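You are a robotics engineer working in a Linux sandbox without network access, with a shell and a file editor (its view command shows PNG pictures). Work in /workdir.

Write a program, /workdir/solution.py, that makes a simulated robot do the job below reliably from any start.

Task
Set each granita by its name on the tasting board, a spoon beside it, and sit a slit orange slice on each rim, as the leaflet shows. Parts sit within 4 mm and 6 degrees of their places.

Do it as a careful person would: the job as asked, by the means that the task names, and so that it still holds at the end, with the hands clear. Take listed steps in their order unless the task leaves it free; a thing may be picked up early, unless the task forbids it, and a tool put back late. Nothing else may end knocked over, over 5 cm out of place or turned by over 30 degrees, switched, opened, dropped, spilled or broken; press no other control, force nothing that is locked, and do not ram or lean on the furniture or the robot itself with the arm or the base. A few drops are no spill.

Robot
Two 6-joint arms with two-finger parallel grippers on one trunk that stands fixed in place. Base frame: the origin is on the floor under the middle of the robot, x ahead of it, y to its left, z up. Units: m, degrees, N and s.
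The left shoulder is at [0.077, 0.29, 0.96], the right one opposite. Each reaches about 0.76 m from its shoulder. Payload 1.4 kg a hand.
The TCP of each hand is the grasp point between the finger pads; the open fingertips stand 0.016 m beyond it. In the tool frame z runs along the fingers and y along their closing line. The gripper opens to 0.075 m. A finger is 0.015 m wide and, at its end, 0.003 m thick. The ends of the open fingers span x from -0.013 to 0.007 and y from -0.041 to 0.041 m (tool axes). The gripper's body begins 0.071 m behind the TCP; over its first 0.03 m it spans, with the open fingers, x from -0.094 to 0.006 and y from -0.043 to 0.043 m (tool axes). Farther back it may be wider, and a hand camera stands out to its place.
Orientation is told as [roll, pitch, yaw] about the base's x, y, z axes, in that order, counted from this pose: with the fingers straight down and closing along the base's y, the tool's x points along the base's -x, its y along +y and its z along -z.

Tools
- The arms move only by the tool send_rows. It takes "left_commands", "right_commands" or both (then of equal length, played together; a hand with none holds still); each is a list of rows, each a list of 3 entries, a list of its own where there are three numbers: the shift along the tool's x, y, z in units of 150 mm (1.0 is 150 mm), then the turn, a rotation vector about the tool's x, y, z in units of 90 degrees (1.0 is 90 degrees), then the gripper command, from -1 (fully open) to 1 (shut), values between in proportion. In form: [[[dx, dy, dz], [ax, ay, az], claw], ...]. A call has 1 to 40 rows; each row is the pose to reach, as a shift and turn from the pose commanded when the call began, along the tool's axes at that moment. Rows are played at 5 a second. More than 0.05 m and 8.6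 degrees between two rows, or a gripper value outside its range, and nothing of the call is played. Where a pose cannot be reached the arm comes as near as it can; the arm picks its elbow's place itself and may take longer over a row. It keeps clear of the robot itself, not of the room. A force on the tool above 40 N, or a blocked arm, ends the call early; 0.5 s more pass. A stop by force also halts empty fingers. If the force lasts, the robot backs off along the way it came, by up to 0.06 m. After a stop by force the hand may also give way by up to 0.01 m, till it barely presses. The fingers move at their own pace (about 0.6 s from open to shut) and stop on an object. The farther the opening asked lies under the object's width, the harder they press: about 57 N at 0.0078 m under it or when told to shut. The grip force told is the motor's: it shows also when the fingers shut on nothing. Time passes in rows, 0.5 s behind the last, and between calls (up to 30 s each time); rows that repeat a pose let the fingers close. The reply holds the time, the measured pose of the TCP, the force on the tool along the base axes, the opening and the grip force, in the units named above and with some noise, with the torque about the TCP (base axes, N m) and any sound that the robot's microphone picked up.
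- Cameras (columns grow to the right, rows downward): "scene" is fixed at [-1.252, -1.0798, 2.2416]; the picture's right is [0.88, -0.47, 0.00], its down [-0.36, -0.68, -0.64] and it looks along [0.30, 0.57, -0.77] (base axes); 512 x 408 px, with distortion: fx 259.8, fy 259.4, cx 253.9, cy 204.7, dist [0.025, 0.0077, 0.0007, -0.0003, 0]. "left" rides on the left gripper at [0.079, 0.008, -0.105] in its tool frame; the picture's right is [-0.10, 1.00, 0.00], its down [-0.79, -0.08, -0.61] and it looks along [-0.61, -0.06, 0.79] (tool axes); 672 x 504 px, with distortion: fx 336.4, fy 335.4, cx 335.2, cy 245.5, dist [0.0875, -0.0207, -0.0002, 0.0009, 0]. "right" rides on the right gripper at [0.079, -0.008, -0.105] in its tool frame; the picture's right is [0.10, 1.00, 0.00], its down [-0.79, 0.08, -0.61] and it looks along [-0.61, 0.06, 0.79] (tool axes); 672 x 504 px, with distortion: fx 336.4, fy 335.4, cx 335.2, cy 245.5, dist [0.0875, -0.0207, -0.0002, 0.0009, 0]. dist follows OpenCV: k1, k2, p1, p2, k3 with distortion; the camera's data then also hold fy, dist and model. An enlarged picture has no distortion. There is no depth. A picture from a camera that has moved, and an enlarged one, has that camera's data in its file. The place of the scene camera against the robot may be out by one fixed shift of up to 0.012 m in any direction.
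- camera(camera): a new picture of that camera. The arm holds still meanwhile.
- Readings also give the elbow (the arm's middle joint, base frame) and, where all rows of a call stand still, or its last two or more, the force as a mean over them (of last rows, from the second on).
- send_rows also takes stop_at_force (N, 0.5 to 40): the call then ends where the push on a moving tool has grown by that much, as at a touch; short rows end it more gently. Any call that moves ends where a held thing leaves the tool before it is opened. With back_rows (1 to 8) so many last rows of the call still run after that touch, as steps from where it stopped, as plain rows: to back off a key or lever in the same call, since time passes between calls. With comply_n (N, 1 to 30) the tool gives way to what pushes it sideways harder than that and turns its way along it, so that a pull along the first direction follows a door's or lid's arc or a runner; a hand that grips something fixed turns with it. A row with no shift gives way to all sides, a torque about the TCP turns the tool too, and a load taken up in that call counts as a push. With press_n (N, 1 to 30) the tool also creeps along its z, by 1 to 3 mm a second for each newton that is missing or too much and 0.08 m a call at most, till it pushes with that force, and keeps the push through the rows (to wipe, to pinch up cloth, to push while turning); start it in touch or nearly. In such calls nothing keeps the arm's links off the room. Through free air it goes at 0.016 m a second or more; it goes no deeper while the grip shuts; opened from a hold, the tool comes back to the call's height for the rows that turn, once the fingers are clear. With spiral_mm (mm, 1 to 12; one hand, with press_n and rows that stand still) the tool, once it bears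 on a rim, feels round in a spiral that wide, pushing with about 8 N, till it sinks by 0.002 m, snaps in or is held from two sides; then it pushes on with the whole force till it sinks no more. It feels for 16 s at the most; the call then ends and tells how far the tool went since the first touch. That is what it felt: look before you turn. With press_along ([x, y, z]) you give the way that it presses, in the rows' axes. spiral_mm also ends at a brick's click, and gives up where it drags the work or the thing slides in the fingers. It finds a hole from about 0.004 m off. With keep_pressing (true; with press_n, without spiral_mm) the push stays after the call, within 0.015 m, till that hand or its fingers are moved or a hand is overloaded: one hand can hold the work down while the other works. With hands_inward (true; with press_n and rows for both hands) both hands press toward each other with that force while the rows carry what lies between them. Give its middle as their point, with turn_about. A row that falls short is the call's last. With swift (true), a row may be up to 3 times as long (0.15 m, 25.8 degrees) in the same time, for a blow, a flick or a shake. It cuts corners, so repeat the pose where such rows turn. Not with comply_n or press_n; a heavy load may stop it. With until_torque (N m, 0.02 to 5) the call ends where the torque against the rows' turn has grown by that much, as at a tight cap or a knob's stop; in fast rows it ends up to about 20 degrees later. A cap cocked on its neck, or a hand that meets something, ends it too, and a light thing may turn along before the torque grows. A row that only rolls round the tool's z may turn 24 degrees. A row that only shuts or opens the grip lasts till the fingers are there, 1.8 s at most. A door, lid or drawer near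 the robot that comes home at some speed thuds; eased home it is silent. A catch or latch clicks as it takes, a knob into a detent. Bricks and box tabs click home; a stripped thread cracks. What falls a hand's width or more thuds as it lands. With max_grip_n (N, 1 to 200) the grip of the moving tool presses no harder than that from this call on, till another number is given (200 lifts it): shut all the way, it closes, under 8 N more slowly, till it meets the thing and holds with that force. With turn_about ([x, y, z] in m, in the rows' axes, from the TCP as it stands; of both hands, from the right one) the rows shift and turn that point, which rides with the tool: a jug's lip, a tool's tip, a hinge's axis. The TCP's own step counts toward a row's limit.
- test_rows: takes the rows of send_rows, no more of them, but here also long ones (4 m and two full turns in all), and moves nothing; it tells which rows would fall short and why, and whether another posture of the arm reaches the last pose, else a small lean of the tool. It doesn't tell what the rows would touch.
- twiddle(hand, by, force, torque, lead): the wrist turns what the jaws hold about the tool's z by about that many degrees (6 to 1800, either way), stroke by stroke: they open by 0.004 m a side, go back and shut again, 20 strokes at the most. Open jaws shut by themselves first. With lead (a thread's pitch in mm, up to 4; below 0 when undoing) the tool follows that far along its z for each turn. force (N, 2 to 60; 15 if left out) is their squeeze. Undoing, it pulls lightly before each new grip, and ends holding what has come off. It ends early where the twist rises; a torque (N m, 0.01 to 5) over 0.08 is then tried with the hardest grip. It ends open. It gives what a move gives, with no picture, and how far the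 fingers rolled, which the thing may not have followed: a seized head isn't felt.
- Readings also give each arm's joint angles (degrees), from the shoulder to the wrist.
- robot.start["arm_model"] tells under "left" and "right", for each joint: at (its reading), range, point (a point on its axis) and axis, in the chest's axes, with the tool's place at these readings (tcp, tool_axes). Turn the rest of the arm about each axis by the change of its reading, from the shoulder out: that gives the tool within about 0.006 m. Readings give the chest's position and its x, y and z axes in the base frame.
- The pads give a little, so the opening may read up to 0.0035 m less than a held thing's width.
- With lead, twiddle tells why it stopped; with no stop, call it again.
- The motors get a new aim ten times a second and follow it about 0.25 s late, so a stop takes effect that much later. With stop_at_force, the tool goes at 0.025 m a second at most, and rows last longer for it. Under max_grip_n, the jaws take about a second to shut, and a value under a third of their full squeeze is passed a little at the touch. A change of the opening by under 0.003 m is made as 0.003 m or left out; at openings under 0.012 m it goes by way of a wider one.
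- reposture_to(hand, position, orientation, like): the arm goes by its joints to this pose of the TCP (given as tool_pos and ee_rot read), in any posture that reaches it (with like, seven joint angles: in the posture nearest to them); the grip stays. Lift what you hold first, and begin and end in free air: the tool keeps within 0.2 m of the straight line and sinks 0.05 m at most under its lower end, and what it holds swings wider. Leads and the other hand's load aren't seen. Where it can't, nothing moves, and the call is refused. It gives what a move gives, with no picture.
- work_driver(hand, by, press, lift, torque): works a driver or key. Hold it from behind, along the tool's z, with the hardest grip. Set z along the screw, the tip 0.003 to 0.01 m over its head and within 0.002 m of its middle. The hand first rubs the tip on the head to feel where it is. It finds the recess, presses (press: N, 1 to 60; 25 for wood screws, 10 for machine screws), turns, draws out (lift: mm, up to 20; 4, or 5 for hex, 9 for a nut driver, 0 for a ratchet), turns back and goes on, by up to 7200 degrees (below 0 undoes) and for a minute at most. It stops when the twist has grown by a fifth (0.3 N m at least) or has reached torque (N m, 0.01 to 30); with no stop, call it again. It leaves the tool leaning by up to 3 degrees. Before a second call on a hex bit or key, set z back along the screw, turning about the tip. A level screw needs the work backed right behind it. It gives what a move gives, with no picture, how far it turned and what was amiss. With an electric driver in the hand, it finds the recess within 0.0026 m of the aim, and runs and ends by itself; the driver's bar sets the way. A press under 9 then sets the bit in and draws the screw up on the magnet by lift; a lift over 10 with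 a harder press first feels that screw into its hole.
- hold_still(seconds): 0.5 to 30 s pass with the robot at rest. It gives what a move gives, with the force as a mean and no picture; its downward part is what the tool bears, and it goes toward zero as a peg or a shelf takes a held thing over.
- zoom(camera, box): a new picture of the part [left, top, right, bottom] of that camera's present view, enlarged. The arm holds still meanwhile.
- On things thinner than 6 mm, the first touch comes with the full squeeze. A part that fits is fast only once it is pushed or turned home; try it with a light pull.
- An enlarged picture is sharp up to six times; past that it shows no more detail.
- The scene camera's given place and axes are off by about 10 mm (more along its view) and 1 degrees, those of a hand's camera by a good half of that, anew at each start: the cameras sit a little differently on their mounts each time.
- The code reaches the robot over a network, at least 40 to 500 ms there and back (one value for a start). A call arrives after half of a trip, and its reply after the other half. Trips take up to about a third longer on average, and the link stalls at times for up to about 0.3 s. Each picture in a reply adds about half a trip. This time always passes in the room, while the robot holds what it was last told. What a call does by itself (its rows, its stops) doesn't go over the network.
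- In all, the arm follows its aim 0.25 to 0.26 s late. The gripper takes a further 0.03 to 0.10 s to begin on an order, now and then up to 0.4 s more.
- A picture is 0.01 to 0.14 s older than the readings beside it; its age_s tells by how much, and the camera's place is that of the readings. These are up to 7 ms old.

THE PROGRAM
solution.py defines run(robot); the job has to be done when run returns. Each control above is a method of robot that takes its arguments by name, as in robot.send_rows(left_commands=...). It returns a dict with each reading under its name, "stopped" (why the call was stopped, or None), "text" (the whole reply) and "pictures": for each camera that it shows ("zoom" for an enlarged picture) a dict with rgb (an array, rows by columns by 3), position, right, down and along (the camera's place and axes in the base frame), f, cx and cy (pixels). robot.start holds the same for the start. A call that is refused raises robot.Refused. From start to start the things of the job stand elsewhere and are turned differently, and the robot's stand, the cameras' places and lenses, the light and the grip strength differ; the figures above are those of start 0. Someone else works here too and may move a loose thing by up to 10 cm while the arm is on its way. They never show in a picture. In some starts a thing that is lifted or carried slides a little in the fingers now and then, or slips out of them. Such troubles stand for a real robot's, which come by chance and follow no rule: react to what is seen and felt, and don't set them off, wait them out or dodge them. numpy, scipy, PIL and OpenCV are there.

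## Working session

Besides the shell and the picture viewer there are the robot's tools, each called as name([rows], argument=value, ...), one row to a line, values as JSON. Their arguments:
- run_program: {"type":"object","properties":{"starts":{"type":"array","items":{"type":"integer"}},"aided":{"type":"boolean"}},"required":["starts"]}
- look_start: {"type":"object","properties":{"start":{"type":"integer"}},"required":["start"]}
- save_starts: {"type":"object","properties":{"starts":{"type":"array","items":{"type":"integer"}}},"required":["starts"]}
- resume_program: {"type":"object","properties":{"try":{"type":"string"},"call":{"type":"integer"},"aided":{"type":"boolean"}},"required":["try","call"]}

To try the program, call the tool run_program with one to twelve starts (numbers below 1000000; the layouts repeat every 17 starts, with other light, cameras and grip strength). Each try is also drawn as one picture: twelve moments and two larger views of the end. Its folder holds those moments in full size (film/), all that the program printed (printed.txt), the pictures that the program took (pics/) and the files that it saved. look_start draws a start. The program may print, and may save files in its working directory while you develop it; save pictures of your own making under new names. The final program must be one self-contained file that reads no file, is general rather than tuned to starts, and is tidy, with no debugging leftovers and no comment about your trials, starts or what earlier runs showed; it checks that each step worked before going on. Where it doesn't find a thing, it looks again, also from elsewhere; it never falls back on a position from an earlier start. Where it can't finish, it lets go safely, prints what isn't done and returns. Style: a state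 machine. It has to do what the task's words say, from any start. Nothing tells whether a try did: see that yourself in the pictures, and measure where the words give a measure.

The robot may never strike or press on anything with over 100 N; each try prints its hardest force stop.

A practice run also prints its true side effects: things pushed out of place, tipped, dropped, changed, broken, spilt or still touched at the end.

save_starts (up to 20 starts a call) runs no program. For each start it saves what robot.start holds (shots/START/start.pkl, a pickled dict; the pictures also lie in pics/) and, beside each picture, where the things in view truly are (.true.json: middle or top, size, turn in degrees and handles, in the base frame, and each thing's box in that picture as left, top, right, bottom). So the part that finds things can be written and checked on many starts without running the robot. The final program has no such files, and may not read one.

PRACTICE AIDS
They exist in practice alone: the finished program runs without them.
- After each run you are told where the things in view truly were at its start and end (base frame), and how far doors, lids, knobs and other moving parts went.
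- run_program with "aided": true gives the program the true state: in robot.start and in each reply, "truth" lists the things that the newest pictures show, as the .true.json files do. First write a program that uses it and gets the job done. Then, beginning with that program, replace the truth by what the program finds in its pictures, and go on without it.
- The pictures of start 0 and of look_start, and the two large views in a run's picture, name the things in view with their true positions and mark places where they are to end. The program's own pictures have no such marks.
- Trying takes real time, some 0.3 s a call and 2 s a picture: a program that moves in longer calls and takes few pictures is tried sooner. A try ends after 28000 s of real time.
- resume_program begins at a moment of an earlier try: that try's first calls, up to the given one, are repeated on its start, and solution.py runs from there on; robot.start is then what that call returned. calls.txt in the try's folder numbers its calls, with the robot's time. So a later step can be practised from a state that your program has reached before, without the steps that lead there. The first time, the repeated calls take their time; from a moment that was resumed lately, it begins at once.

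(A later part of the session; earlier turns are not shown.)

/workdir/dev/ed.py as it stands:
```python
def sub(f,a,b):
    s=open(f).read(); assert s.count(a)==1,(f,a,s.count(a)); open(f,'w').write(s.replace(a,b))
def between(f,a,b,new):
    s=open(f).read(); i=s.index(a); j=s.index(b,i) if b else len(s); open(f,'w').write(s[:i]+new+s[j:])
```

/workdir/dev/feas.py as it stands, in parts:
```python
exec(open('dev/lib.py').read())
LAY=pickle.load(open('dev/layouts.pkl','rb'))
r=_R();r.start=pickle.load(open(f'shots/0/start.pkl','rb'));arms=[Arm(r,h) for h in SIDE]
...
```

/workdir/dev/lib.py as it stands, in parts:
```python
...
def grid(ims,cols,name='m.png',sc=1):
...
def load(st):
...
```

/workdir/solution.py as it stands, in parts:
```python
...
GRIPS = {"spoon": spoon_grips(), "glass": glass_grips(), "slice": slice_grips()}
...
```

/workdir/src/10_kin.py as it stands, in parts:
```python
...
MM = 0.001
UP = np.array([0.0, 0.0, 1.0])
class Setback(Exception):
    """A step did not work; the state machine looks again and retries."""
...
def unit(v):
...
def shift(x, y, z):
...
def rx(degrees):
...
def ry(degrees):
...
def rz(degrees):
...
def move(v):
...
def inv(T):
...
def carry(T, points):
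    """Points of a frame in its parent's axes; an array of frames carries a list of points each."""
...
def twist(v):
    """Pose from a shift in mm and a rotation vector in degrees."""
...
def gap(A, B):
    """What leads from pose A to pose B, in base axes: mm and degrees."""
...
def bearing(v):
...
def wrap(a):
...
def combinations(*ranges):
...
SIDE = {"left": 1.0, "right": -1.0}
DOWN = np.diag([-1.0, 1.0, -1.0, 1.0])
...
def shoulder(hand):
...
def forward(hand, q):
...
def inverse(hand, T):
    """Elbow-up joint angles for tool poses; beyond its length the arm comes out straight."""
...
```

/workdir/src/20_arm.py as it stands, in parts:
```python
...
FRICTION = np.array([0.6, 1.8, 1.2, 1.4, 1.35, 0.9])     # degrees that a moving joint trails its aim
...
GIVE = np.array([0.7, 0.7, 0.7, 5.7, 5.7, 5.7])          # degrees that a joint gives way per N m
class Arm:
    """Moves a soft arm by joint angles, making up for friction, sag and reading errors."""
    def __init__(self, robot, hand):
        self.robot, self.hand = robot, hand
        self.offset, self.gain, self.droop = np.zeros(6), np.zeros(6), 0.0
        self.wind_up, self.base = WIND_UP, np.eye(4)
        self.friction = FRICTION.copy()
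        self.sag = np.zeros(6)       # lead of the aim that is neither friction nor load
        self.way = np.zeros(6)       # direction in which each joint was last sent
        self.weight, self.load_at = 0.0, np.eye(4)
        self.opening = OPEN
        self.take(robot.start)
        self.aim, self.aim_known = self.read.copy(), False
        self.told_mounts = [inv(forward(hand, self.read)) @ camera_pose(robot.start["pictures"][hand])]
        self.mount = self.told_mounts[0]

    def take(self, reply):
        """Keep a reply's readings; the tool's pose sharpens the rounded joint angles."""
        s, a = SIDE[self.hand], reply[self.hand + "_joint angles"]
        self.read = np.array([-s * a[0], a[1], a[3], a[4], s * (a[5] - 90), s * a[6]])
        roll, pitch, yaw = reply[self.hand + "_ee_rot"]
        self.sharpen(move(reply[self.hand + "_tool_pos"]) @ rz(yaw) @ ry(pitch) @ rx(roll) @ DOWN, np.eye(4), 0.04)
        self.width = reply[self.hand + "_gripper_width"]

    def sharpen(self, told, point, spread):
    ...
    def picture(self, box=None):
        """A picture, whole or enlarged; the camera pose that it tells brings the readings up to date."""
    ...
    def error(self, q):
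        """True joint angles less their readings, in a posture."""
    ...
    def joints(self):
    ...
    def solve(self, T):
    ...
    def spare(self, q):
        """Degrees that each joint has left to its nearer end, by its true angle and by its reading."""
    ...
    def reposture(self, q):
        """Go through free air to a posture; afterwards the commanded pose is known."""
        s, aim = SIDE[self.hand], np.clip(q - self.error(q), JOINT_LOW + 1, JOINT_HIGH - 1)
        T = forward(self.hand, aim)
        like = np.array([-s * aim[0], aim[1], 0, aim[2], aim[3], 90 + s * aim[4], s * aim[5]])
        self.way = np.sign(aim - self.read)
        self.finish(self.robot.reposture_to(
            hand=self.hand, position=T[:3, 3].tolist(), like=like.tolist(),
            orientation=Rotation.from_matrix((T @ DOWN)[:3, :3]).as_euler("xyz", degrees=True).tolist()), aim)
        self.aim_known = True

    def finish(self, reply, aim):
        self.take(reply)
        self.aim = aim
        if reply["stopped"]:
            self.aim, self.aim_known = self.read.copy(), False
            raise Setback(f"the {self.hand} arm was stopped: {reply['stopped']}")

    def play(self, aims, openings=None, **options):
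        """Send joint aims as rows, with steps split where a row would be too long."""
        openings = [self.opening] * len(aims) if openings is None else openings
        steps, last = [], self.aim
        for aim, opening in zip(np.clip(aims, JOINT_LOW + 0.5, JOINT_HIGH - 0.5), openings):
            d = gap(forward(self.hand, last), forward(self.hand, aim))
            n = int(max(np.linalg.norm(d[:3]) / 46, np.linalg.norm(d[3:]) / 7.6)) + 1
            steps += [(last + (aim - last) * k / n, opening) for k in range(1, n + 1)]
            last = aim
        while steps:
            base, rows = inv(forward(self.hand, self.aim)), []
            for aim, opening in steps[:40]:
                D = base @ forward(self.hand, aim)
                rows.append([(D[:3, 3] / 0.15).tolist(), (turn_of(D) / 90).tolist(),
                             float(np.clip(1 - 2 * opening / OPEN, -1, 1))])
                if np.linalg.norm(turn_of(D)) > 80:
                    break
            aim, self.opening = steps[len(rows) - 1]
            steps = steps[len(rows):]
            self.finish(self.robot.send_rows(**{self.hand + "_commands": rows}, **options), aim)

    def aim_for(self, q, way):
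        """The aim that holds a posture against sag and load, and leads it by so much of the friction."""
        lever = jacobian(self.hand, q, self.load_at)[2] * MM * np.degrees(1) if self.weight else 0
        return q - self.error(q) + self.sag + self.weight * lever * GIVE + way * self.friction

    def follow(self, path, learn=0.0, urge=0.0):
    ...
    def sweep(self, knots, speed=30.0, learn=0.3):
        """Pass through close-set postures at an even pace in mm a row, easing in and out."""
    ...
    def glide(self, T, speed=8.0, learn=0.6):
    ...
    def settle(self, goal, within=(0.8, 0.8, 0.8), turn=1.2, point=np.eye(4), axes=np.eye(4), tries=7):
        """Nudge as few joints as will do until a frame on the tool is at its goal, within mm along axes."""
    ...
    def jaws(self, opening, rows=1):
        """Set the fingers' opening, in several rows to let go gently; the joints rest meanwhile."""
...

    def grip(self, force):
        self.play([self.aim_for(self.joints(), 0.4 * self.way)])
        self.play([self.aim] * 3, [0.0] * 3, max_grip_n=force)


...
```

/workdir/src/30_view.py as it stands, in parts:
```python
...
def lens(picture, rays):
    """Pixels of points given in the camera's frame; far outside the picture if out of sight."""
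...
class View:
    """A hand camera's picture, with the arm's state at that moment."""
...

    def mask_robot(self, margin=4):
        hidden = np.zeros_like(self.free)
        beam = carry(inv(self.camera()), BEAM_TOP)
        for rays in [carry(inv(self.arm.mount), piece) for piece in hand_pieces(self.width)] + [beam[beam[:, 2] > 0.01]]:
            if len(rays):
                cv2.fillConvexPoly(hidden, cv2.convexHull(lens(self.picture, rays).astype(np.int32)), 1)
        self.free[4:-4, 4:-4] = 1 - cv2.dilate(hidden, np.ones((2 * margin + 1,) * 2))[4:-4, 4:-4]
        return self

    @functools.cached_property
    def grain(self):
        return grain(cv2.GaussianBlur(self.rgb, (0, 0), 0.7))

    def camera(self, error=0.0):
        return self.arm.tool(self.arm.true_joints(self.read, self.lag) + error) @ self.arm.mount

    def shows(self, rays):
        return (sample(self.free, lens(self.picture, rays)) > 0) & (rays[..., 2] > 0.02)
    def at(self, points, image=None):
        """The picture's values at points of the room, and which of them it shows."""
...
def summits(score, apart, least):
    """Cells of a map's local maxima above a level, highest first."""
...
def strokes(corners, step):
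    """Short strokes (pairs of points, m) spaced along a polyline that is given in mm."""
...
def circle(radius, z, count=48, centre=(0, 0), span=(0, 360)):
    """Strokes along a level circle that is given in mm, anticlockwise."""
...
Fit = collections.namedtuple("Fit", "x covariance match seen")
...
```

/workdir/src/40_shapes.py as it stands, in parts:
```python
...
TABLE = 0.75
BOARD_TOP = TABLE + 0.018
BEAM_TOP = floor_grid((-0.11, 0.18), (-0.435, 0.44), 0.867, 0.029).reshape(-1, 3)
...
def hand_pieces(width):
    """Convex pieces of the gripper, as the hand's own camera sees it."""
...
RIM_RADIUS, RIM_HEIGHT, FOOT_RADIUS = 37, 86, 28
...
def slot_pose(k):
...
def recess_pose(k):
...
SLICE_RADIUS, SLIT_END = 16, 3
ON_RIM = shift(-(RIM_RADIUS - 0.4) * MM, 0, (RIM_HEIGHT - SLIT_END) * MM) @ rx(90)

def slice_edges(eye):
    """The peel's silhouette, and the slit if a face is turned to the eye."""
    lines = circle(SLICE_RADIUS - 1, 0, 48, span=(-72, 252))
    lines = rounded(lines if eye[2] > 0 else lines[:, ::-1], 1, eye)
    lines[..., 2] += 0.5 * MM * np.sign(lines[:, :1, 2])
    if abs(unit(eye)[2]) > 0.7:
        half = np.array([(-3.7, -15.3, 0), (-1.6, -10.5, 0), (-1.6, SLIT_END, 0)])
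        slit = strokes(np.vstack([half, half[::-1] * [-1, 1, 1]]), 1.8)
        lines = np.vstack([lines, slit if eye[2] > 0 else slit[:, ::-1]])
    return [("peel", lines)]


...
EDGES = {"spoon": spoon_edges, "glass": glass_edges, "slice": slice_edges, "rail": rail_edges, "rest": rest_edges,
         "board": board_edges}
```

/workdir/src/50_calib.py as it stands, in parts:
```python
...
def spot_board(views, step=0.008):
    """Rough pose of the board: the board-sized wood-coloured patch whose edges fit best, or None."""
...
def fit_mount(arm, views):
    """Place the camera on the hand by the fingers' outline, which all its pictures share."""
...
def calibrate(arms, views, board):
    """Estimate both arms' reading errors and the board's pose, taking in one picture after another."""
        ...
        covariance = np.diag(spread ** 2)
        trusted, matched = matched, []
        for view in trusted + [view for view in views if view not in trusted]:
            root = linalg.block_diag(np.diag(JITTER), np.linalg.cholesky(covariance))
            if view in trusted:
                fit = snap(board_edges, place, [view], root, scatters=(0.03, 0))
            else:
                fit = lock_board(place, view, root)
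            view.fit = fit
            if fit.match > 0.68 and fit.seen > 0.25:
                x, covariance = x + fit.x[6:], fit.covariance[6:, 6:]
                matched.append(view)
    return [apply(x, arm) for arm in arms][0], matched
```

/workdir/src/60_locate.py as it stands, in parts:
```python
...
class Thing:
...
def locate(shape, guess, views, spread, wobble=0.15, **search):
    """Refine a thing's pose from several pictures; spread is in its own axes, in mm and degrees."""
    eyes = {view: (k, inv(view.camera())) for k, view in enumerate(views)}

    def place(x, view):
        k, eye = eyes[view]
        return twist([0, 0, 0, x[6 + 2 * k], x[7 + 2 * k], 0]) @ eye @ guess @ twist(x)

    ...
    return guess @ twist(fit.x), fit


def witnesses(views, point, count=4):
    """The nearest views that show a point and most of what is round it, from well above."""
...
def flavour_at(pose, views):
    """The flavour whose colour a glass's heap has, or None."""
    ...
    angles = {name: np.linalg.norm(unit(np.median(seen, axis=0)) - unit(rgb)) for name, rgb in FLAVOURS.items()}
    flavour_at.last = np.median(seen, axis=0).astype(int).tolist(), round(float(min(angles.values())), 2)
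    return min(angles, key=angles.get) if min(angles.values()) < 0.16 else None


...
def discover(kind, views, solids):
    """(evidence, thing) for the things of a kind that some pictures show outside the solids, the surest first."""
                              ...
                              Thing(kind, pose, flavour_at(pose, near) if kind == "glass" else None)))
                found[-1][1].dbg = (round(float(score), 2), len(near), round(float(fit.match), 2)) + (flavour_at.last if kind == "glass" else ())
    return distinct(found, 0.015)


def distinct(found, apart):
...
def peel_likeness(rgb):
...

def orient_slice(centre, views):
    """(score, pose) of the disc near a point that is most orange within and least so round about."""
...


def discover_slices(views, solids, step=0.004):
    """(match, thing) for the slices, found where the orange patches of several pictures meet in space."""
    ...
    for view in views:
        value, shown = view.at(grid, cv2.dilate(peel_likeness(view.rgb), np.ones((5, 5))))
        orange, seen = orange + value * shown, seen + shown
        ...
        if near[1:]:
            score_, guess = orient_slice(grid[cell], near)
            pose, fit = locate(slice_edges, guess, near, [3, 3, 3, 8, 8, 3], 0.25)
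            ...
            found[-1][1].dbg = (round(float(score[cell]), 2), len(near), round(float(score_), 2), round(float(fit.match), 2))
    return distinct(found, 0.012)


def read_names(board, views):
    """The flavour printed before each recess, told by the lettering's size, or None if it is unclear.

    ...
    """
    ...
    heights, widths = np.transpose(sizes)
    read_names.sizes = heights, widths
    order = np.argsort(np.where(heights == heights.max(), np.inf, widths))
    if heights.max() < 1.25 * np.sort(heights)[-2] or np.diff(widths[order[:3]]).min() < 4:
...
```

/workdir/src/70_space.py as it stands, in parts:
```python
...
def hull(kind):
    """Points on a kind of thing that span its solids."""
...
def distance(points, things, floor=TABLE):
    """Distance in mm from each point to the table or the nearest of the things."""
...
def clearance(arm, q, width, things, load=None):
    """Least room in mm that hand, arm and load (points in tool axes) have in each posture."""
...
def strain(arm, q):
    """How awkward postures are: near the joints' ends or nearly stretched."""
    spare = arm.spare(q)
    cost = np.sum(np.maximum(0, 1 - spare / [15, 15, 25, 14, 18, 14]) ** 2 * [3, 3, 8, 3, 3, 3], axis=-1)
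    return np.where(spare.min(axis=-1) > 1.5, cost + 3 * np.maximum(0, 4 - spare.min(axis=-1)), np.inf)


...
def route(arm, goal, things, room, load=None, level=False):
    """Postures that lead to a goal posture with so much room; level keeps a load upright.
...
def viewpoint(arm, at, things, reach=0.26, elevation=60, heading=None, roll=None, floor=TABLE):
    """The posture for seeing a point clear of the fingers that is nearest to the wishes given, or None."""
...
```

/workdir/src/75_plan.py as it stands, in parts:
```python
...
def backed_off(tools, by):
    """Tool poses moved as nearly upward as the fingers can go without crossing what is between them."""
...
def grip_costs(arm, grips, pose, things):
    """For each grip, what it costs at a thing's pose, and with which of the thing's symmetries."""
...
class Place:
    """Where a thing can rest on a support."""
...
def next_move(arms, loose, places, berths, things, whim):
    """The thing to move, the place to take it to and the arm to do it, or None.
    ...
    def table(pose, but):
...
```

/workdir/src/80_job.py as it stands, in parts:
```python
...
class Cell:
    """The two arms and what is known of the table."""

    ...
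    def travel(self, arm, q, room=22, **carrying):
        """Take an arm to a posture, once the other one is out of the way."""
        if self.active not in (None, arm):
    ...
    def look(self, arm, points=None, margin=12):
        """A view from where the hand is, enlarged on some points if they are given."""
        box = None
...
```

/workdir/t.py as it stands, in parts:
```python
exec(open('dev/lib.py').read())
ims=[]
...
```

View /workdir/m.png

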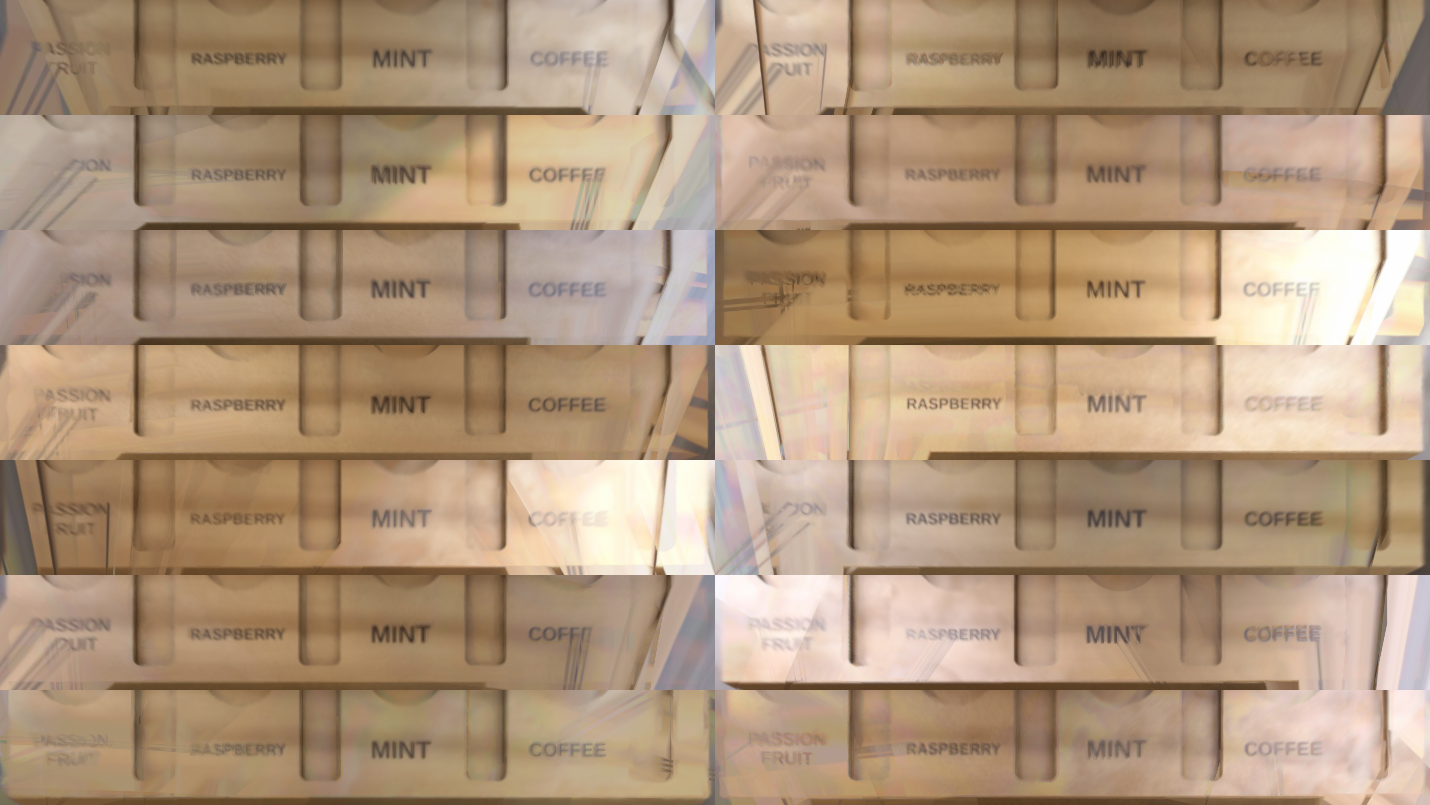

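```bash
cd /workdir && python3 - <<'E'
exec(open('/workdir/dev/ed.py').read())
f='/workdir/src/60_locate.py'
sub(f,'    read_names.sizes = heights, widths\n','')
sub(f,'    flavour_at.last = np.median(seen, axis=0).astype(int).tolist(), round(float(min(angles.values())), 2)\n','')
between(f,'                found[-1][1].dbg = (round(float(score), 2)','    return distinct(found, 0.015)','')
between(f,'def orient_slice','def discover_slices','''def disc_scores(poses, views):
    """How much more orange some slice-sized discs are within than round about, up to 1."""
    within = carry(poses, np.vstack([circle(14, 0, 16)[:, 0], circle(8, 0, 8)[:, 0]]))
    ring = carry(poses, circle(SLICE_RADIUS, 0, 16)[:, 0])
    scores = np.zeros(len(poses))
    for view in views:
        sight = view.camera()[:3, 3] - poses[:, None, :3, 3]
        outward = unit(np.cross(np.roll(ring, -1, axis=1) - np.roll(ring, 1, axis=1), sight))
        outward *= np.sign(np.sum(poses[:, None, :3, 2] * sight, axis=2, keepdims=True))
        scores += view.at(within, view.peel)[0].mean(axis=1) - view.at(ring + 0.004 * outward, view.peel)[0].mean(axis=1)
    return scores / max(1, len(views))


def orient_slice(centre, views):
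    """The likeliest pose of a slice near a point."""
    tilt, yaw = combinations((20, 45, 70, 90), range(0, 360, 10))
    turns = np.concatenate([np.eye(4)[None], rz(yaw) @ rx(tilt)])
    poses = (move(centre + np.transpose(combinations(*[(-3 * MM, 0, 3 * MM)] * 3)))[:, None] @ turns).reshape(-1, 4, 4)
    pose = poses[np.argmax(disc_scores(poses, views))]
    if abs(pose[2, 2]) > 0.5:
        turned = pose @ rz(np.arange(0, 360, 6))
        slit = carry(turned, strokes([(0, -5, 0), (0, -14, 0)], 1)[:, 0])
        pose = turned[np.argmin(sum(view.at(slit, view.peel)[0].mean(axis=1) for view in views))]
    return pose


def weigh_slice(guess, views):
    pose, fit = locate(slice_edges, guess, views, [3, 3, 3, 8, 8, 3], 0.25)
    return min(fit.match, disc_scores(pose[None], views)[0] + 0.2), Thing("slice", pose)


def slices_on(rail, views):
    """(match, thing) for the slices that hang on a rail's blade."""
    near = witnesses(views, rail.middle())
    poses = rail.pose @ on_rail(np.arange(-70, 71))
    return distinct([weigh_slice(poses[cell], near) for cell in summits(disc_scores(poses, near), 8, 0.2)], 0.012)


''')
between(f,'            score_, guess = orient_slice','    return distinct(found, 0.012)\n\n\ndef read_names','            found.append(weigh_slice(orient_slice(grid[cell], near), near))\n')
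sub(f,'cv2.dilate(peel_likeness(view.rgb), np.ones((5, 5)))','cv2.dilate(view.peel, np.ones((5, 5)))')
f='/workdir/src/40_shapes.py'
sub(f,'def slice_edges(eye):','''def on_rail(along):
    return shift(along * MM, 0, (34 - SLIT_END) * MM) @ rz(90) @ rx(90)


def slice_edges(eye):''')
f='/workdir/src/30_view.py'
between(f,'    def mask_robot','    @functools.cached_property','''    def mask(self, pieces, margin=4):
        """Leave out of account what some convex pieces, given as points of the room, cover."""
        hidden, eye = np.zeros_like(self.free), inv(self.camera())
        for piece in pieces:
            rays = carry(eye, piece)
            if (rays[:, 2] > 0.01).any():
                cv2.fillConvexPoly(hidden, cv2.convexHull(lens(self.picture, rays[rays[:, 2] > 0.01]).astype(np.int32)), 1)
        self.free &= 1 - cv2.dilate(hidden, np.ones((2 * margin + 1,) * 2))
        return self

    def mask_robot(self, margin=4):
        self.free[4:-4, 4:-4] = 1
        tool = self.camera() @ inv(self.arm.mount)
        return self.mask([carry(tool, piece) for piece in hand_pieces(self.width)] + [BEAM_TOP], margin)

    @functools.cached_property
    def peel(self):
        return peel_likeness(self.rgb)

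''')
f='/workdir/src/50_calib.py'
sub(f,'            view.fit = fit\n','')
f='/workdir/src/20_arm.py'
sub(f,'        self.aim, self.aim_known = self.read.copy(), False\n        self.told','        self.aim = self.read.copy()\n        self.told')
sub(f,'        self.aim_known = True\n','')
between(f,'        self.aim = aim\n        if reply["stopped"]','    def play','''        self.aim = self.read.copy() if reply["stopped"] else aim
        if reply["stopped"]:
            raise Setback(f"the {self.hand} arm was stopped: {reply['stopped']}")
        if np.abs(self.aim - self.read).max() > 10:
            raise Setback(f"the {self.hand} arm did not get where it was sent")

''')
sub(f,'        self.width = reply[self.hand + "_gripper_width"]\n','        self.width, self.squeeze = reply[self.hand + "_gripper_width"], reply[self.hand + "_finger_force"]\n')
sub(f,'''        return q - self.error(q) + self.sag + self.weight * lever * GIVE + way * self.friction
''','''        leaning = [1, 0.65 + 0.5 * np.sin(np.radians(q[1])), 1, 1, 1, 1]
        return q - self.error(q) + self.sag + self.weight * lever * GIVE + way * self.friction * leaning
''')
sub(f,'''    def grip(self, force):
        self.play([self.aim_for(self.joints(), 0.4 * self.way)])
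        self.play([self.aim] * 3, [0.0] * 3, max_grip_n=force)''','''    def grip(self, opening, force):
        self.play([self.aim_for(self.joints(), 0.4 * self.way)])
        self.play([self.aim] * 4, [opening] * 4, max_grip_n=force)''')
E
cat > src/80_cell.py <<'E'


# ---------------------------------------------------------------- looking round the table

# How far a thing may be from where it is expected, in its own axes (mm, degrees): at rest, and in the fingers.
AT_REST = {"spoon": [4, 4, 3, 4, 4, 3], "glass": [4, 4, 2.5, 2.5, 2.5, 0.01], "slice": [3, 3, 4, 6, 8, 4],
           "rail": [4, 4, 1, 0.3, 0.3, 3], "rest": [4, 4, 1, 0.3, 0.3, 3]}
IN_HAND = {"spoon": [3, 0.7, 2, 3, 5, 1.5], "glass": [3, 1.5, 2.5, 3, 3, 0.01], "slice": [2, 2, 1, 1.5, 1.5, 6]}
STRAY = [1.2, 1.2, 1.2, 0.25, 0.25, 0.25]   # what the arms' calibration leaves
MATCH = 0.5                                 # share of an outline that is found if the thing is there
LIKELY = {"glass": (0.28, 0.4), "rail": (0.4, 0.53), "rest": (0.4, 0.5), "spoon": (0.33, 0.48), "slice": (0.3, 0.55)}


class Cell:
    """The two arms and what is known of the table."""

    def __init__(self, robot):
        self.arms = [Arm(robot, hand) for hand in SIDE]
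        self.lenses = {arm: robot.start["pictures"][arm.hand] for arm in self.arms}
        self.board, self.things, self.arm = None, [], None
        self.chance = np.random.default_rng(0)

    def every(self, kind):
        return [thing for thing in self.things if thing.kind == kind]

    def obstacles(self, *but):
        leaflet = Thing("leaflet", self.board.pose @ shift(0, 0.095, TABLE - BOARD_TOP) @ rx(-10))
        return [Thing("robot", np.eye(4)), self.board, leaflet] + [thing for thing in self.things if thing not in but]

    def nearer_arm(self, point):
        return min(self.arms, key=lambda arm: np.linalg.norm(point - shoulder(arm.hand)) - 0.04 * (arm is self.arm))

    def travel(self, arm, q, room=22, but=None, **carrying):
        """Take an arm to a posture, once the other one is out of the way."""
        if self.arm not in (None, arm):
            self.travel(self.arm, parked(self.arm))
        self.arm, other = arm, self.arms[arm is self.arms[0]]
        resting = Thing("parked", move(shoulder(other.hand)) @ rz(parked(other)[0]))
        arm.sweep(route(arm, q, self.obstacles(but) + [resting], room, **carrying), 26 if carrying else 36)

    def look(self, points=None):
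        """A view from where the hand is, enlarged on some points if they are given."""
        arm, box = self.arm, None
        if points is not None:
            whole, rays = self.lenses[arm], carry(inv(arm.tool() @ arm.mount), points)
            size = np.array(whole["rgb"].shape[1::-1])
            uv = np.clip(lens(whole, rays), 0, size)
            half = size / 2 * max(1 / 6, whole["f"] * MM / rays[:, 2].mean() / 5.5, *(np.ptp(uv, axis=0) + 50) / size)
            if half[0] < 0.36 * size[0]:
                centre = np.clip((uv.min(axis=0) + uv.max(axis=0)) / 2, half, size - half)
                box = np.r_[centre - half, centre + half].astype(int).tolist()
        return View(arm, arm.picture(box)).mask_robot()

    def look_at(self, thing, *more):
        """An enlarged view of a thing, without what stands in front of it."""
        view = self.look(np.vstack([carry(one.pose, hull(one.kind)) for one in (thing, *more)]))
        eye, middle = view.camera()[:3, 3], thing.middle()
        return view.mask([carry(other.pose, hull(other.kind)) for other in self.every("glass") + self.every("slice")
                          if np.linalg.norm(other.middle() - eye) < np.linalg.norm(middle - eye)
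                          and distance(middle, [other], 0) > 15])

    def face(self, arm, point, *wishes, **limits):
        """Bring an arm's camera to bear on a point; False if it cannot."""
        q = viewpoint(arm, point, self.obstacles(), *wishes, **limits)
        if q is not None:
            self.travel(arm, q)
        return q is not None

    def inspect(self, thing, arm=None):
        """Measure a thing's pose from close by and two sides; False if it is not there."""
        arm, views = arm or self.nearer_arm(thing.middle()), []
        ahead = bearing(thing.middle() - shoulder(arm.hand))
        angles = [(58, ahead + 22), (32, ahead - 22)] if thing.kind == "glass" else [(65, ahead + 30), (45, ahead - 30)]
        if thing.kind == "slice" and not lies_flat(thing):
            angles = [(high, ahead + wrap(2 * (bearing(thing.pose[:3, axis]) - ahead)) / 2) for high, axis in ((65, 0), (35, 2))]
        for elevation, heading in angles + [(self.chance.uniform(40, 70), ahead + self.chance.uniform(-45, 45))]:
            if self.face(arm, thing.middle(), 0.23, elevation, heading):
                views.append(self.look_at(thing))
            if len(views) > 1:
                pose, fit = locate(EDGES[thing.kind], thing.pose, views, AT_REST[thing.kind])
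                if fit.match > MATCH and fit.seen > 0.3:
                    thing.pose = pose
                    return True
        return False

    def find_board(self, lift):
        """Sweep the room with each hand's camera, then look at the board from many postures to calibrate."""
        views = {arm: [] for arm in self.arms}
        for arm in self.arms:
            arm.reposture(parked(arm))
        for self.arm in self.arms:
            for swing in (20, -10, -35):
                self.arm.sweep(np.linspace(self.arm.joints(), [SIDE[self.arm.hand] * swing, 15, 66 - lift, 78, 0, 0], 8), 36)
                views[self.arm].append(self.look().mask_robot(14))
            self.arm.sweep(np.linspace(self.arm.joints(), parked(self.arm), 8), 36)
        sweeps = sum(views.values(), [])
        rough = spot_board(sweeps)
        if rough is None:
            raise Setback("the tasting board was not found")
        self.board = Thing("board", rough)
        for arm in self.arms:
            s, ahead = SIDE[arm.hand], bearing(rough[:3, 1])
            for x, y, reach, elevation, heading, roll in (
                    (30, 0, 0.42, 50, -20, 15), (140, 0, 0.3, 50, 0, 0), (140, -30, 0.32, 28, 5, 0),
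                    (20, -20, 0.3, 35, -25, 0), (-60, -30, 0.32, 35, -20, 0), (60, -30, 0.3, 40, 15, -25),
                    (80, -90, 0.3, 70, None, -80), (80, -90, 0.3, 70, None, 80)):
                if self.face(arm, carry(rough, [-s * x * MM, y * MM, 0]), reach, elevation,
                             None if heading is None else ahead + s * heading, s * roll, floor=SKYLINE + 0.015):
                    views[arm].append(self.look())
            fit_mount(arm, views[arm])
        close = [view for pair in itertools.zip_longest(*views.values()) for view in pair if view and view not in sweeps]
        self.board.pose, matched = calibrate(self.arms, close, rough)
        if any(sum(view.arm is arm for view in matched) < 5 for arm in self.arms):
            raise Setback("the arms could not be calibrated on the board")
        for arm in self.arms:
            arm.jaws(0.016)
        return matched

    def scan(self, jitter, hint=None):
        """Views of the table round the board, shifted by up to jitter mm, and of a spot where something was lost."""
        views = []
        for arm in sorted(self.arms, key=lambda arm: arm is not self.arm):
            if hint is not None and arm is self.nearer_arm(hint):
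                for turn in (35, -35):
                    if self.face(arm, hint, 0.27, 60, bearing(hint - shoulder(arm.hand)) + turn, floor=SKYLINE + 0.015):
                        views.append(self.look())
            for x, y in ((100, -20), (-150, -170), (0, -190), (200, -200), (390, -150), (390, 60)):
                dx, dy, de = self.chance.uniform(-jitter, jitter, 3)
                spot = carry(self.board.pose, [(dx - SIDE[arm.hand] * x) * MM, (y + dy) * MM, 0])
                if self.face(arm, spot, 0.32, 68 + de / 5, floor=SKYLINE + 0.015):
                    views.append(self.look())
        return views

    def admit(self, finds, count):
        """Add finds to the things known until there are so many of their kind; doubtful ones get a closer look."""
        doubts = 0
        for score, thing in finds:
            possible, sure = LIKELY[thing.kind]
            known = self.every(thing.kind)
            if len(known) >= count or score < possible or doubts > 3:
                break
            if any(same(thing, other) for other in known) or thing.kind == "glass" and not thing.flavour:
                continue
            doubts += score < sure
            self.things.append(thing)
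            if score < sure and (not self.inspect(thing) or any(same(thing, other) for other in known)):
                self.things.remove(thing)

    def identify(self, views):
        """Find in some views whatever of the job's things is not known."""
        for kind, count in (("glass", 4), ("rail", 1), ("rest", 1), ("spoon", 4)):
            if len(self.every(kind)) < count:
                self.admit(discover(kind, views, self.obstacles()), count)
        for rail in self.every("rail"):
            self.admit(slices_on(rail, views), 4)
        if len(self.every("slice")) < 4:
            self.admit(discover_slices(views, self.obstacles()), 4)


def parked(arm):
    return np.array([SIDE[arm.hand] * 30, -20, 100, 75, 0, 0])


def lies_flat(thing):
    return abs(thing.pose[2, 2]) > 0.7


def same(thing, other):
    return np.linalg.norm(thing.middle() - other.middle()) < 0.012 or bool(thing.flavour) and thing.flavour == other.flavour
E
cat > src/90_job.py <<'E'


# ---------------------------------------------------------------- the job

STEPS = ("spoon", "glass", "slice")                                          # in the leaflet's order
SQUEEZE = {"spoon": (0.0, 25), "glass": (0.0, 30), "slice": (0.0285, 4)}     # opening asked, most force in N
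WEIGHT = {"spoon": 0.1, "glass": 1.8, "slice": 0.0}
TOLERANCE = {"spoon": (3.0, 4.0), "glass": (2.8, 2.5), "slice": (2.8, 4.0)}  # mm, degrees; the rest is for measuring
PATIENCE = 40                                                                # setbacks before giving up


def aligned(kind, pose, like):
    """Of the poses in which a thing looks the same, the one that is nearest to another."""
    turned = pose @ (rz(np.arange(0, 360, 0.25)) if kind == "glass" else GRIPS[kind].turns)
    return turned[np.linalg.norm(gap(like, turned)[:, 3:], axis=1).argmin()]


def sits_at(thing, place):
    miss = gap(place.pose(), aligned(thing.kind, thing.pose, place.pose()))
    return all(np.linalg.norm(miss.reshape(2, 3), axis=1) < TOLERANCE[thing.kind])


def squashed(axis, width):
    """A slice's outline when it is pressed to a width along one of its own axes."""
    give = np.clip(1 - width / MM / (2 * SLICE_RADIUS), 0, 0.25)
    return lambda eye: [(kind, lines - give * (lines @ axis)[..., None] * axis) for kind, lines in slice_edges(eye)]


class Job(Cell):
    """A state machine: each state does one step, checks it and returns the next state."""

    def __init__(self, robot):
        super().__init__(robot)
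        self.refused = robot.Refused
        self.places, self.names, self.done = [], {}, {}
        self.thing = self.place = self.origin = self.hint = None
        self.hold = None    # pose in the tool's axes of the thing in the fingers
        self.setbacks, self.searches, self.handled = 0, 0, collections.Counter()

    def run(self):
        state = self.survey
        while state:
            try:
                state = state()
            except (Setback, self.refused) as setback:
                print("Setback:", setback)
                self.setbacks += 1
                if state == self.finish:
                    state = self.report
                else:
                    state = self.recover if self.setbacks < (PATIENCE if self.places else 4) else self.finish

    # ------------------------------------------------------------ states

    def survey(self):
        """Find the board, calibrate on it and read which granita goes where."""
        flavours = read_names(*(lambda views: (self.board.pose, views))(self.find_board(8 * self.setbacks)))
        if flavours is None:
            raise Setback("the names on the board could not be read")
        for k, flavour in enumerate(flavours):
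            recess = Place("glass", self.board, recess_pose(k), flavour)
            for place in (Place("spoon", self.board, slot_pose(k)), recess, Place("slice", Thing("glass", recess.pose()), ON_RIM)):
                self.places.append(place)
                self.names[place] = f"the {flavour} {place.kind}"
        return self.take_stock

    def take_stock(self):
        """Look over the table afresh for everything that is not yet in its place."""
        views = self.scan(60 * bool(self.things or self.searches), self.hint)
        self.things, self.hint = list(self.done.values()), None
        self.identify(views)
        return self.choose

    def choose(self):
        """Pick the next move of the leaflet's earliest unfinished step."""
        wanting = [place for place in self.places if place not in self.done]
        if not wanting:
            return self.review
        kind = min((place.kind for place in wanting), key=STEPS.index)
        loose = [thing for thing in self.every(kind) if thing not in self.done.values()]
        choice = loose and next_move(self.arms, loose, [place for place in wanting if place.kind == kind],
                                     self.berths(kind, loose), self.obstacles(), self.whim)
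        if not choice:
            self.searches += 1
            return self.take_stock if self.searches < 5 else self.finish
        self.thing, self.place, arm = choice
        self.hint = self.thing.middle()
        if not self.inspect(self.thing, arm):
            raise Setback(f"a {kind} is not where it was seen")
        return self.check if sits_at(self.thing, self.place) else self.pick

    def pick(self):
        """Take hold of the chosen thing and lift it."""
        arm, thing, grips = self.arm, self.thing, GRIPS[self.thing.kind]
        at_start, turns = grip_costs(arm, grips, thing.pose, self.obstacles(thing))
        costs = at_start + grip_costs(arm, grips, self.place.pose(), self.obstacles(thing))[0] + grips.costs + self.whim(thing)
        self.handled[thing.kind] += 1
        if not np.isfinite(costs.min()):
            return self.choose
        grip, thing.pose = grips.poses[costs.argmin()], thing.pose @ turns[costs.argmin()]
        arm.jaws(self.widest(thing.pose @ grip))
        self.travel(arm, arm.solve(backed_off(thing.pose @ grip, grips.approach)))
        self.edge(thing.pose @ grip, [grips.approach])
        pose, fit = locate(EDGES[thing.kind], thing.pose, [self.look_at(thing)], STRAY)
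        if fit.seen > 0.3:
            if fit.match < MATCH - 0.1:
                raise Setback(f"a {thing.kind} is not where it was seen")
            thing.pose = pose
        self.edge(thing.pose @ grip, [0.4 * grips.approach, 0])
        self.origin = Place(thing.kind, self.board, inv(self.board.pose) @ thing.pose)
        self.hold = inv(arm.tool()) @ thing.pose
        arm.grip(*SQUEEZE[thing.kind])
        if not self.feels_load():
            raise Setback(f"the fingers missed a {thing.kind}")
        arm.weight, arm.load_at = WEIGHT[thing.kind], move(thing.middle(self.hold))
        for share in (0.3, 0.65, 1) if thing.kind == "slice" else (1,):
            self.steer(shift(0, 0, share * grips.lift) @ self.origin.pose(), (1.5, 1.5, 2.5), tries=3)
        self.look_in_hand()
        return self.transfer

    def transfer(self):
        """Carry the thing to just above its place."""
        arm, thing, grips = self.arm, self.thing, GRIPS[self.thing.kind]
        ends = self.place.pose() @ grips.turns
        q = arm.solve(np.array([ends, shift(0, 0, grips.lift) @ ends]) @ inv(self.hold))
        room = clearance(arm, q[0], grips.opening, self.obstacles(thing))
        costs = strain(arm, q).max(axis=0) + 3 * np.exp(-room / 2)
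        if costs.min() > 40:
            raise Setback(f"a {thing.kind} cannot be set down the way it is held")
        self.travel(arm, q[1, costs.argmin()], 14, thing, load=carry(self.hold, hull(thing.kind)), level=thing.kind == "glass")
        return self.put

    def put(self):
        """Sight the thing against its place, lower it home and let go."""
        thing, support = self.thing, self.place.support
        end = aligned(thing.kind, self.place.pose(), self.arm.tool() @ self.hold)
        local, above = inv(support.pose) @ end, shift(0, 0, 0.023 if thing.kind == "slice" else 0.014)
        for _ in range(3):
            self.steer(above @ end, (1, 1, 2))
            pose, fit = locate(EDGES[support.kind], support.pose, [self.look_in_hand(support)], STRAY)
            end = (pose if fit.match > MATCH else support.pose) @ local
            if np.abs(gap(thing.pose, above @ end)).max() < 4:
                break
        {"spoon": self.lay, "glass": self.seat, "slice": self.hang}[thing.kind](end)
        thing.pose = support.pose @ local
        self.let_go()
        self.hint = thing.middle()
        if not self.inspect(thing, self.arm):
            raise Setback(f"a {thing.kind} is not where it was put")
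        return self.check

    def check(self):
        """Tick off a thing that sits at its own place; any other is taken up again."""
        self.hint = None
        if self.place in self.places and self.place.flavour == self.thing.flavour and sits_at(self.thing, self.place):
            self.done[self.place], self.thing.pose, self.searches = self.thing, self.place.pose(), 0
            self.handled[self.thing.kind] = 0
        return self.choose if max(self.handled.values(), default=0) < 12 else self.finish

    def review(self):
        """Look at everything once more, in case later work has disturbed it."""
        for k in range(0, len(self.places), 3):
            spoon, glass, slice_ = setting = [self.done[place] for place in self.places[k:k + 3]]
            views = []
            for turn in (20, -15):
                if self.face(self.nearer_arm(glass.middle()), glass.middle(), 0.27, 55, bearing(spoon.pose[:3, 0]) + turn):
                    views.append(self.look_at(glass, spoon, slice_))
            for place, thing in zip(self.places[k:], setting):
                thing.pose, fit = locate(EDGES[thing.kind], thing.pose, views, np.divide(AT_REST[thing.kind], 2))
                if fit.match < MATCH or not sits_at(thing, place):
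                    thing.pose = place.pose()
                    if not self.inspect(thing) or not sits_at(thing, place):
                        del self.done[place]
        self.setbacks += 1
        return self.choose if len(self.done) < len(self.places) and self.setbacks < PATIENCE else self.finish

    def recover(self):
        """After a setback: go on with or put back what is still held; else clear the hand and look again."""
        if not self.places:
            return self.survey
        if self.hold is not None and self.feels_load() and self.place is not self.origin:
            self.place = self.origin
            self.look_in_hand()
            return self.transfer
        self.clear_hand()
        return self.take_stock

    def finish(self):
        if self.places:
            self.clear_hand()
            self.travel(self.arm, parked(self.arm))
        return self.report

    def report(self):
        missing = [self.names[place] for place in self.places if place not in self.done] if self.places else ["everything"]
        print("Not done: " + ", ".join(missing) if missing else "The tasting board is set.")

    # ------------------------------------------------------------ helpers of the states

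    def berths(self, kind, loose):
        """Spots where a thing can be set down to be gripped anew, besides the free places of its kind."""
        if kind == "spoon":
            return [Place(kind, rest, shift(x * MM, 0, 0.009) @ rz(90)) for rest in self.every("rest") for x in range(-60, 61, 30)]
        if kind == "glass":
            return []
        flat = [Thing("table", move(thing.middle())) for thing in loose if lies_flat(thing)]
        flat += [Thing("table", rest.pose @ shift(0, -0.006, 0.0065)) for rest in self.every("rest") if flat]
        return ([Place(kind, place.support, rz(turn) @ ON_RIM) for place in self.places[2::3] for turn in (-30, 35, 70)]
                + [Place(kind, self.board, inv(self.board.pose) @ spot.pose @ rz(turn)) for spot in flat for turn in range(0, 360, 45)])

    def whim(self, thing):
        """Random costs for the grips, so that a kind of thing that keeps failing is not taken the same way again."""
        return self.chance.uniform(0, 0.7 * max(0, self.handled[thing.kind] - 1), len(GRIPS[thing.kind].costs))

    def widest(self, tool):
        """How far the fingers can open round the thing in hand without crowding others."""
        openings = GRIPS[self.thing.kind].opening + np.array([6, 4, 2, 0]) * MM
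        rooms = [clearance(self.arm, self.arm.solve(tool[None]), opening, self.obstacles(self.thing))[0] for opening in openings]
        return openings[-1] if self.thing.kind == "glass" else openings[np.argmax(np.array(rooms) >= min(2, rooms[-1] - 0.2))]

    def edge(self, tool, distances):
        """Move the open fingers along their way to or from a grip, keeping them centred on the thing."""
        axes = np.eye(4)
        axes[:3, 1], axes[:3, 2] = tool[:3, 1], backed_off(tool, 1)[:3, 3] - tool[:3, 3]
        axes[:3, 0] = np.cross(axes[:3, 1], axes[:3, 2])
        for far in distances:
            self.arm.glide(backed_off(tool, far))
            self.arm.settle(backed_off(tool, far), (1.5, 0.8, 2.5) if far else (1, 0.8, 0.8), axes=axes)

    def steer(self, pose, within, point=np.eye(4), **options):
        """Move the held thing until a frame on it is at a pose, within so many mm."""
        self.arm.glide(pose @ inv(self.hold @ point))
        self.arm.settle(pose, within, point=self.hold @ point, **options)

    def feels_load(self):
        return self.arm.width > 0.0015 and self.arm.squeeze > 0.8

    def look_in_hand(self, *more):
        """Measure how the thing sits in the fingers; returns the view, with the thing left out of account."""
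        arm, thing = self.arm, self.thing
        thing.pose = arm.tool() @ self.hold
        view = self.look_at(thing, *more)
        shape = squashed(self.hold[1, :3], arm.width) if thing.kind == "slice" else EDGES[thing.kind]
        pose, fit = locate(shape, arm.tool() @ self.hold, [view], IN_HAND[thing.kind])
        if fit.match < MATCH and fit.seen > 0.3:
            raise Setback(f"a {thing.kind} is not seen in the fingers")
        thing.pose, self.hold = pose, inv(arm.tool()) @ pose
        return view.mask([carry(pose, hull(thing.kind))] * (thing.kind != "spoon"))

    def lay(self, end):
        self.steer(shift(0, 0, 0.007) @ end, (0.8, 0.8, 2))
        self.steer(shift(0, 0, -0.001) @ end, (1, 1, 1.8), tries=3)

    def seat(self, end):
        """The recess is barely wider than the foot, so its near edge is dipped in and drawn to the wall first."""
        end = end @ rz(bearing(carry(inv(self.hold), [0, 0, 1]) - inv(self.hold)[:3, 3]))
        self.hold = self.hold @ rz(bearing(inv(self.hold)[:3, 2]))
        toe, dip = shift(-FOOT_RADIUS * MM, 0, 0), ry(-6)
        self.steer(end @ toe @ shift(0.003, 0, 0.008) @ dip, (1.2, 0.5, 1.5), toe, axes=end)
        self.steer(end @ toe @ shift(0.003, 0, 0.001) @ dip, (1.5, 0.6, 1.0), toe, axes=end, tries=5)
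        self.steer(end @ toe @ shift(-0.002, 0, 0.001) @ dip, (1.6, 1.0, 1.2), toe, axes=end, tries=3)
        self.arm.weight /= 3
        self.arm.glide(end @ toe @ shift(-0.002, 0, 0) @ inv(self.hold @ toe), learn=0)

    def hang(self, end):
        for height, play in ((0.021, 0.6), (0.013, 0.7), (0.006, 0.9)):
            self.steer(shift(0, 0, height) @ end, (play, 2, 1), axes=end, tries=4)
        self.steer(end, (1, 0.9, 0.9), axes=end, tries=4)

    def let_go(self):
        arm, far = self.arm, GRIPS[self.thing.kind].approach
        arm.weight, self.hold = 0.0, None
        arm.jaws(self.widest(arm.tool()), 3)
        arm.sag = np.clip(arm.sag, -0.3, 0.1)
        self.edge(arm.tool(), [0.4 * far, far])

    def clear_hand(self):
        """If the fingers may hold something, lower it till it is nearly down, and open them."""
        if self.hold is not None:
            self.thing.pose = self.arm.tool() @ self.hold
            self.hint = self.thing.middle() * [1, 1, 0] + BOARD_TOP * UP
            drops = shift(0, 0, -np.arange(0, 0.2, 0.002)) @ self.arm.tool()
            q = self.arm.solve(drops)
            room = clearance(self.arm, q, self.arm.width, self.obstacles(self.thing), carry(self.hold, hull(self.thing.kind)))
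            self.hold = None
            if self.feels_load():
                self.arm.glide(drops[np.argmax((room < 0) | (self.arm.spare(q).min(axis=1) < 1))])
            self.let_go()


def run(robot):
    Job(robot).run()
E
rm src/80_job.py; ./build.sh
```

```text
built
```

```bash
cd /workdir && python3 - <<'E'
exec(open('/workdir/dev/ed.py').read())
f='/workdir/src/90_job.py'
between(f,'        end = end @ rz(bearing(carry','        toe, dip =','')
sub(f,'''        flavours = read_names(*(lambda views: (self.board.pose, views))(self.find_board(8 * self.setbacks)))
''','''        views = self.find_board(8 * self.setbacks)
        flavours = read_names(self.board.pose, views)
''')
f='/workdir/src/70_space.py'
sub(f,'''    return np.where(spare.min(axis=-1) > 1.5, cost + 3''','''    cost += np.sum((q[..., 4:] / 150) ** 2, axis=-1)
    return np.where(spare.min(axis=-1) > 1.5, cost + 3''')
sub(f,"near the joints' ends or nearly stretched","near the joints' ends, nearly stretched or with the wrist twisted")
E
cat > dev/fake.py <<'E'
# kinematic stand-in: dry-runs planning and routes on the layouts
exec(open('dev/lib.py').read())
LAY=pickle.load(open('dev/layouts.pkl','rb'))
class Fake:
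    class Refused(Exception): pass
    def __init__(s,st):
        s.start=pickle.load(open(f'shots/{st}/start.pkl','rb')); s.q={h:Arm(s,h).read for h in SIDE}; s.c={}; s.n=0; s.rows=0; s.p=0; s.w={h:.075 for h in SIDE}
    def rep(s):
        r={'stopped':None};s.n+=1
        for h,q in s.q.items():
            T=forward(h,q);g=SIDE[h]
            r[h+'_joint angles']=[-g*q[0],q[1],0,q[2],q[3],90+g*q[4],g*q[5]];r[h+'_tool_pos']=T[:3,3];r[h+'_ee_rot']=Rotation.from_matrix((T@DOWN)[:3,:3]).as_euler('xyz',degrees=True);r[h+'_gripper_width']=max(.003,s.w[h]);r[h+'_finger_force']=5
        return r
    def reposture_to(s,hand,position,orientation,like):
        s.q[hand]=inverse(hand,move(position)@rz(orientation[2])@ry(orientation[1])@rx(orientation[0])@DOWN);s.c[hand]=s.q[hand].copy();return s.rep()
    def send_rows(s,left_commands=None,right_commands=None,**k):
        h='left' if left_commands else 'right';rows=left_commands or right_commands;T=forward(h,s.c[h]);last=np.eye(4);s.rows+=len(rows)
        assert len(rows)<=40
        for r in rows:
            v=twist(np.r_[np.array(r[0])*150,np.array(r[1])*90]);d=gap(last,v);assert np.linalg.norm(d[:3])<50 and np.linalg.norm(d[3:])<8.6,d;last=v
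            s.c[h]=inverse(h,T@v);a=s.arms[h];c=s.c[h]-(a.aim_for(s.q[h],0)-a.sag-s.q[h]);s.q[h]=np.clip(s.q[h],c-FRICTION,c+FRICTION);s.w[h]=(1-r[2])*.0375
        return s.rep()
def pic(s,box=None): s.robot.p+=1; return s.robot.start['pictures'][s.hand]
Arm.picture=pic
locate=lambda shape,guess,views,*a,**k:(guess,Fit(0,0,.9,.9))
read_names=lambda b,v:list(FLAVOURS)
fit_mount=lambda a,v:None
calibrate=lambda a,v,b:(b,v)
spot_board=lambda v:T[0].pose
def ident(s,v): s.things=T[1:]
Cell.identify=ident
_tr=Cell.travel
def tr(s,arm,q,room=22,but=None,**k):
    t=time.time(); _tr(s,arm,q,room,but,**k)
    if time.time()-t>3: O.append('slow%.0f'%(time.time()-t))
Cell.travel=tr
_f=Cell.face
def face(s,*a,**k):
    r=_f(s,*a,**k)
    if not r: O.append('noview')
    return r
Cell.face=face
_put=Job.put
def put(s): O.append(s.thing.kind[:2]+(str(s.places.index(s.place)//3) if s.place in s.places else 'b')+s.arm.hand[0]); return _put(s)
Job.put=put
for st in map(int,sys.argv[1:]):
    t0=time.time();T=[Thing(*t) for t in LAY[st]];O=[];r=Fake(st);j=Job(r);r.arms={a.hand:a for a in j.arms};j.run()
    print(st,*O,'calls',r.n,'rows',r.rows,'pics',r.p,'%.0fs'%(time.time()-t0),flush=True)
E
python3 dev/fake.py 0
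```

```text
The tasting board is set.
0 sp0l sp1r sp2r sp3r gl0r gl2r gl3r gl1l sl1l sl0l sl3r sl2r calls 417 rows 3720 pics 126 39s
```

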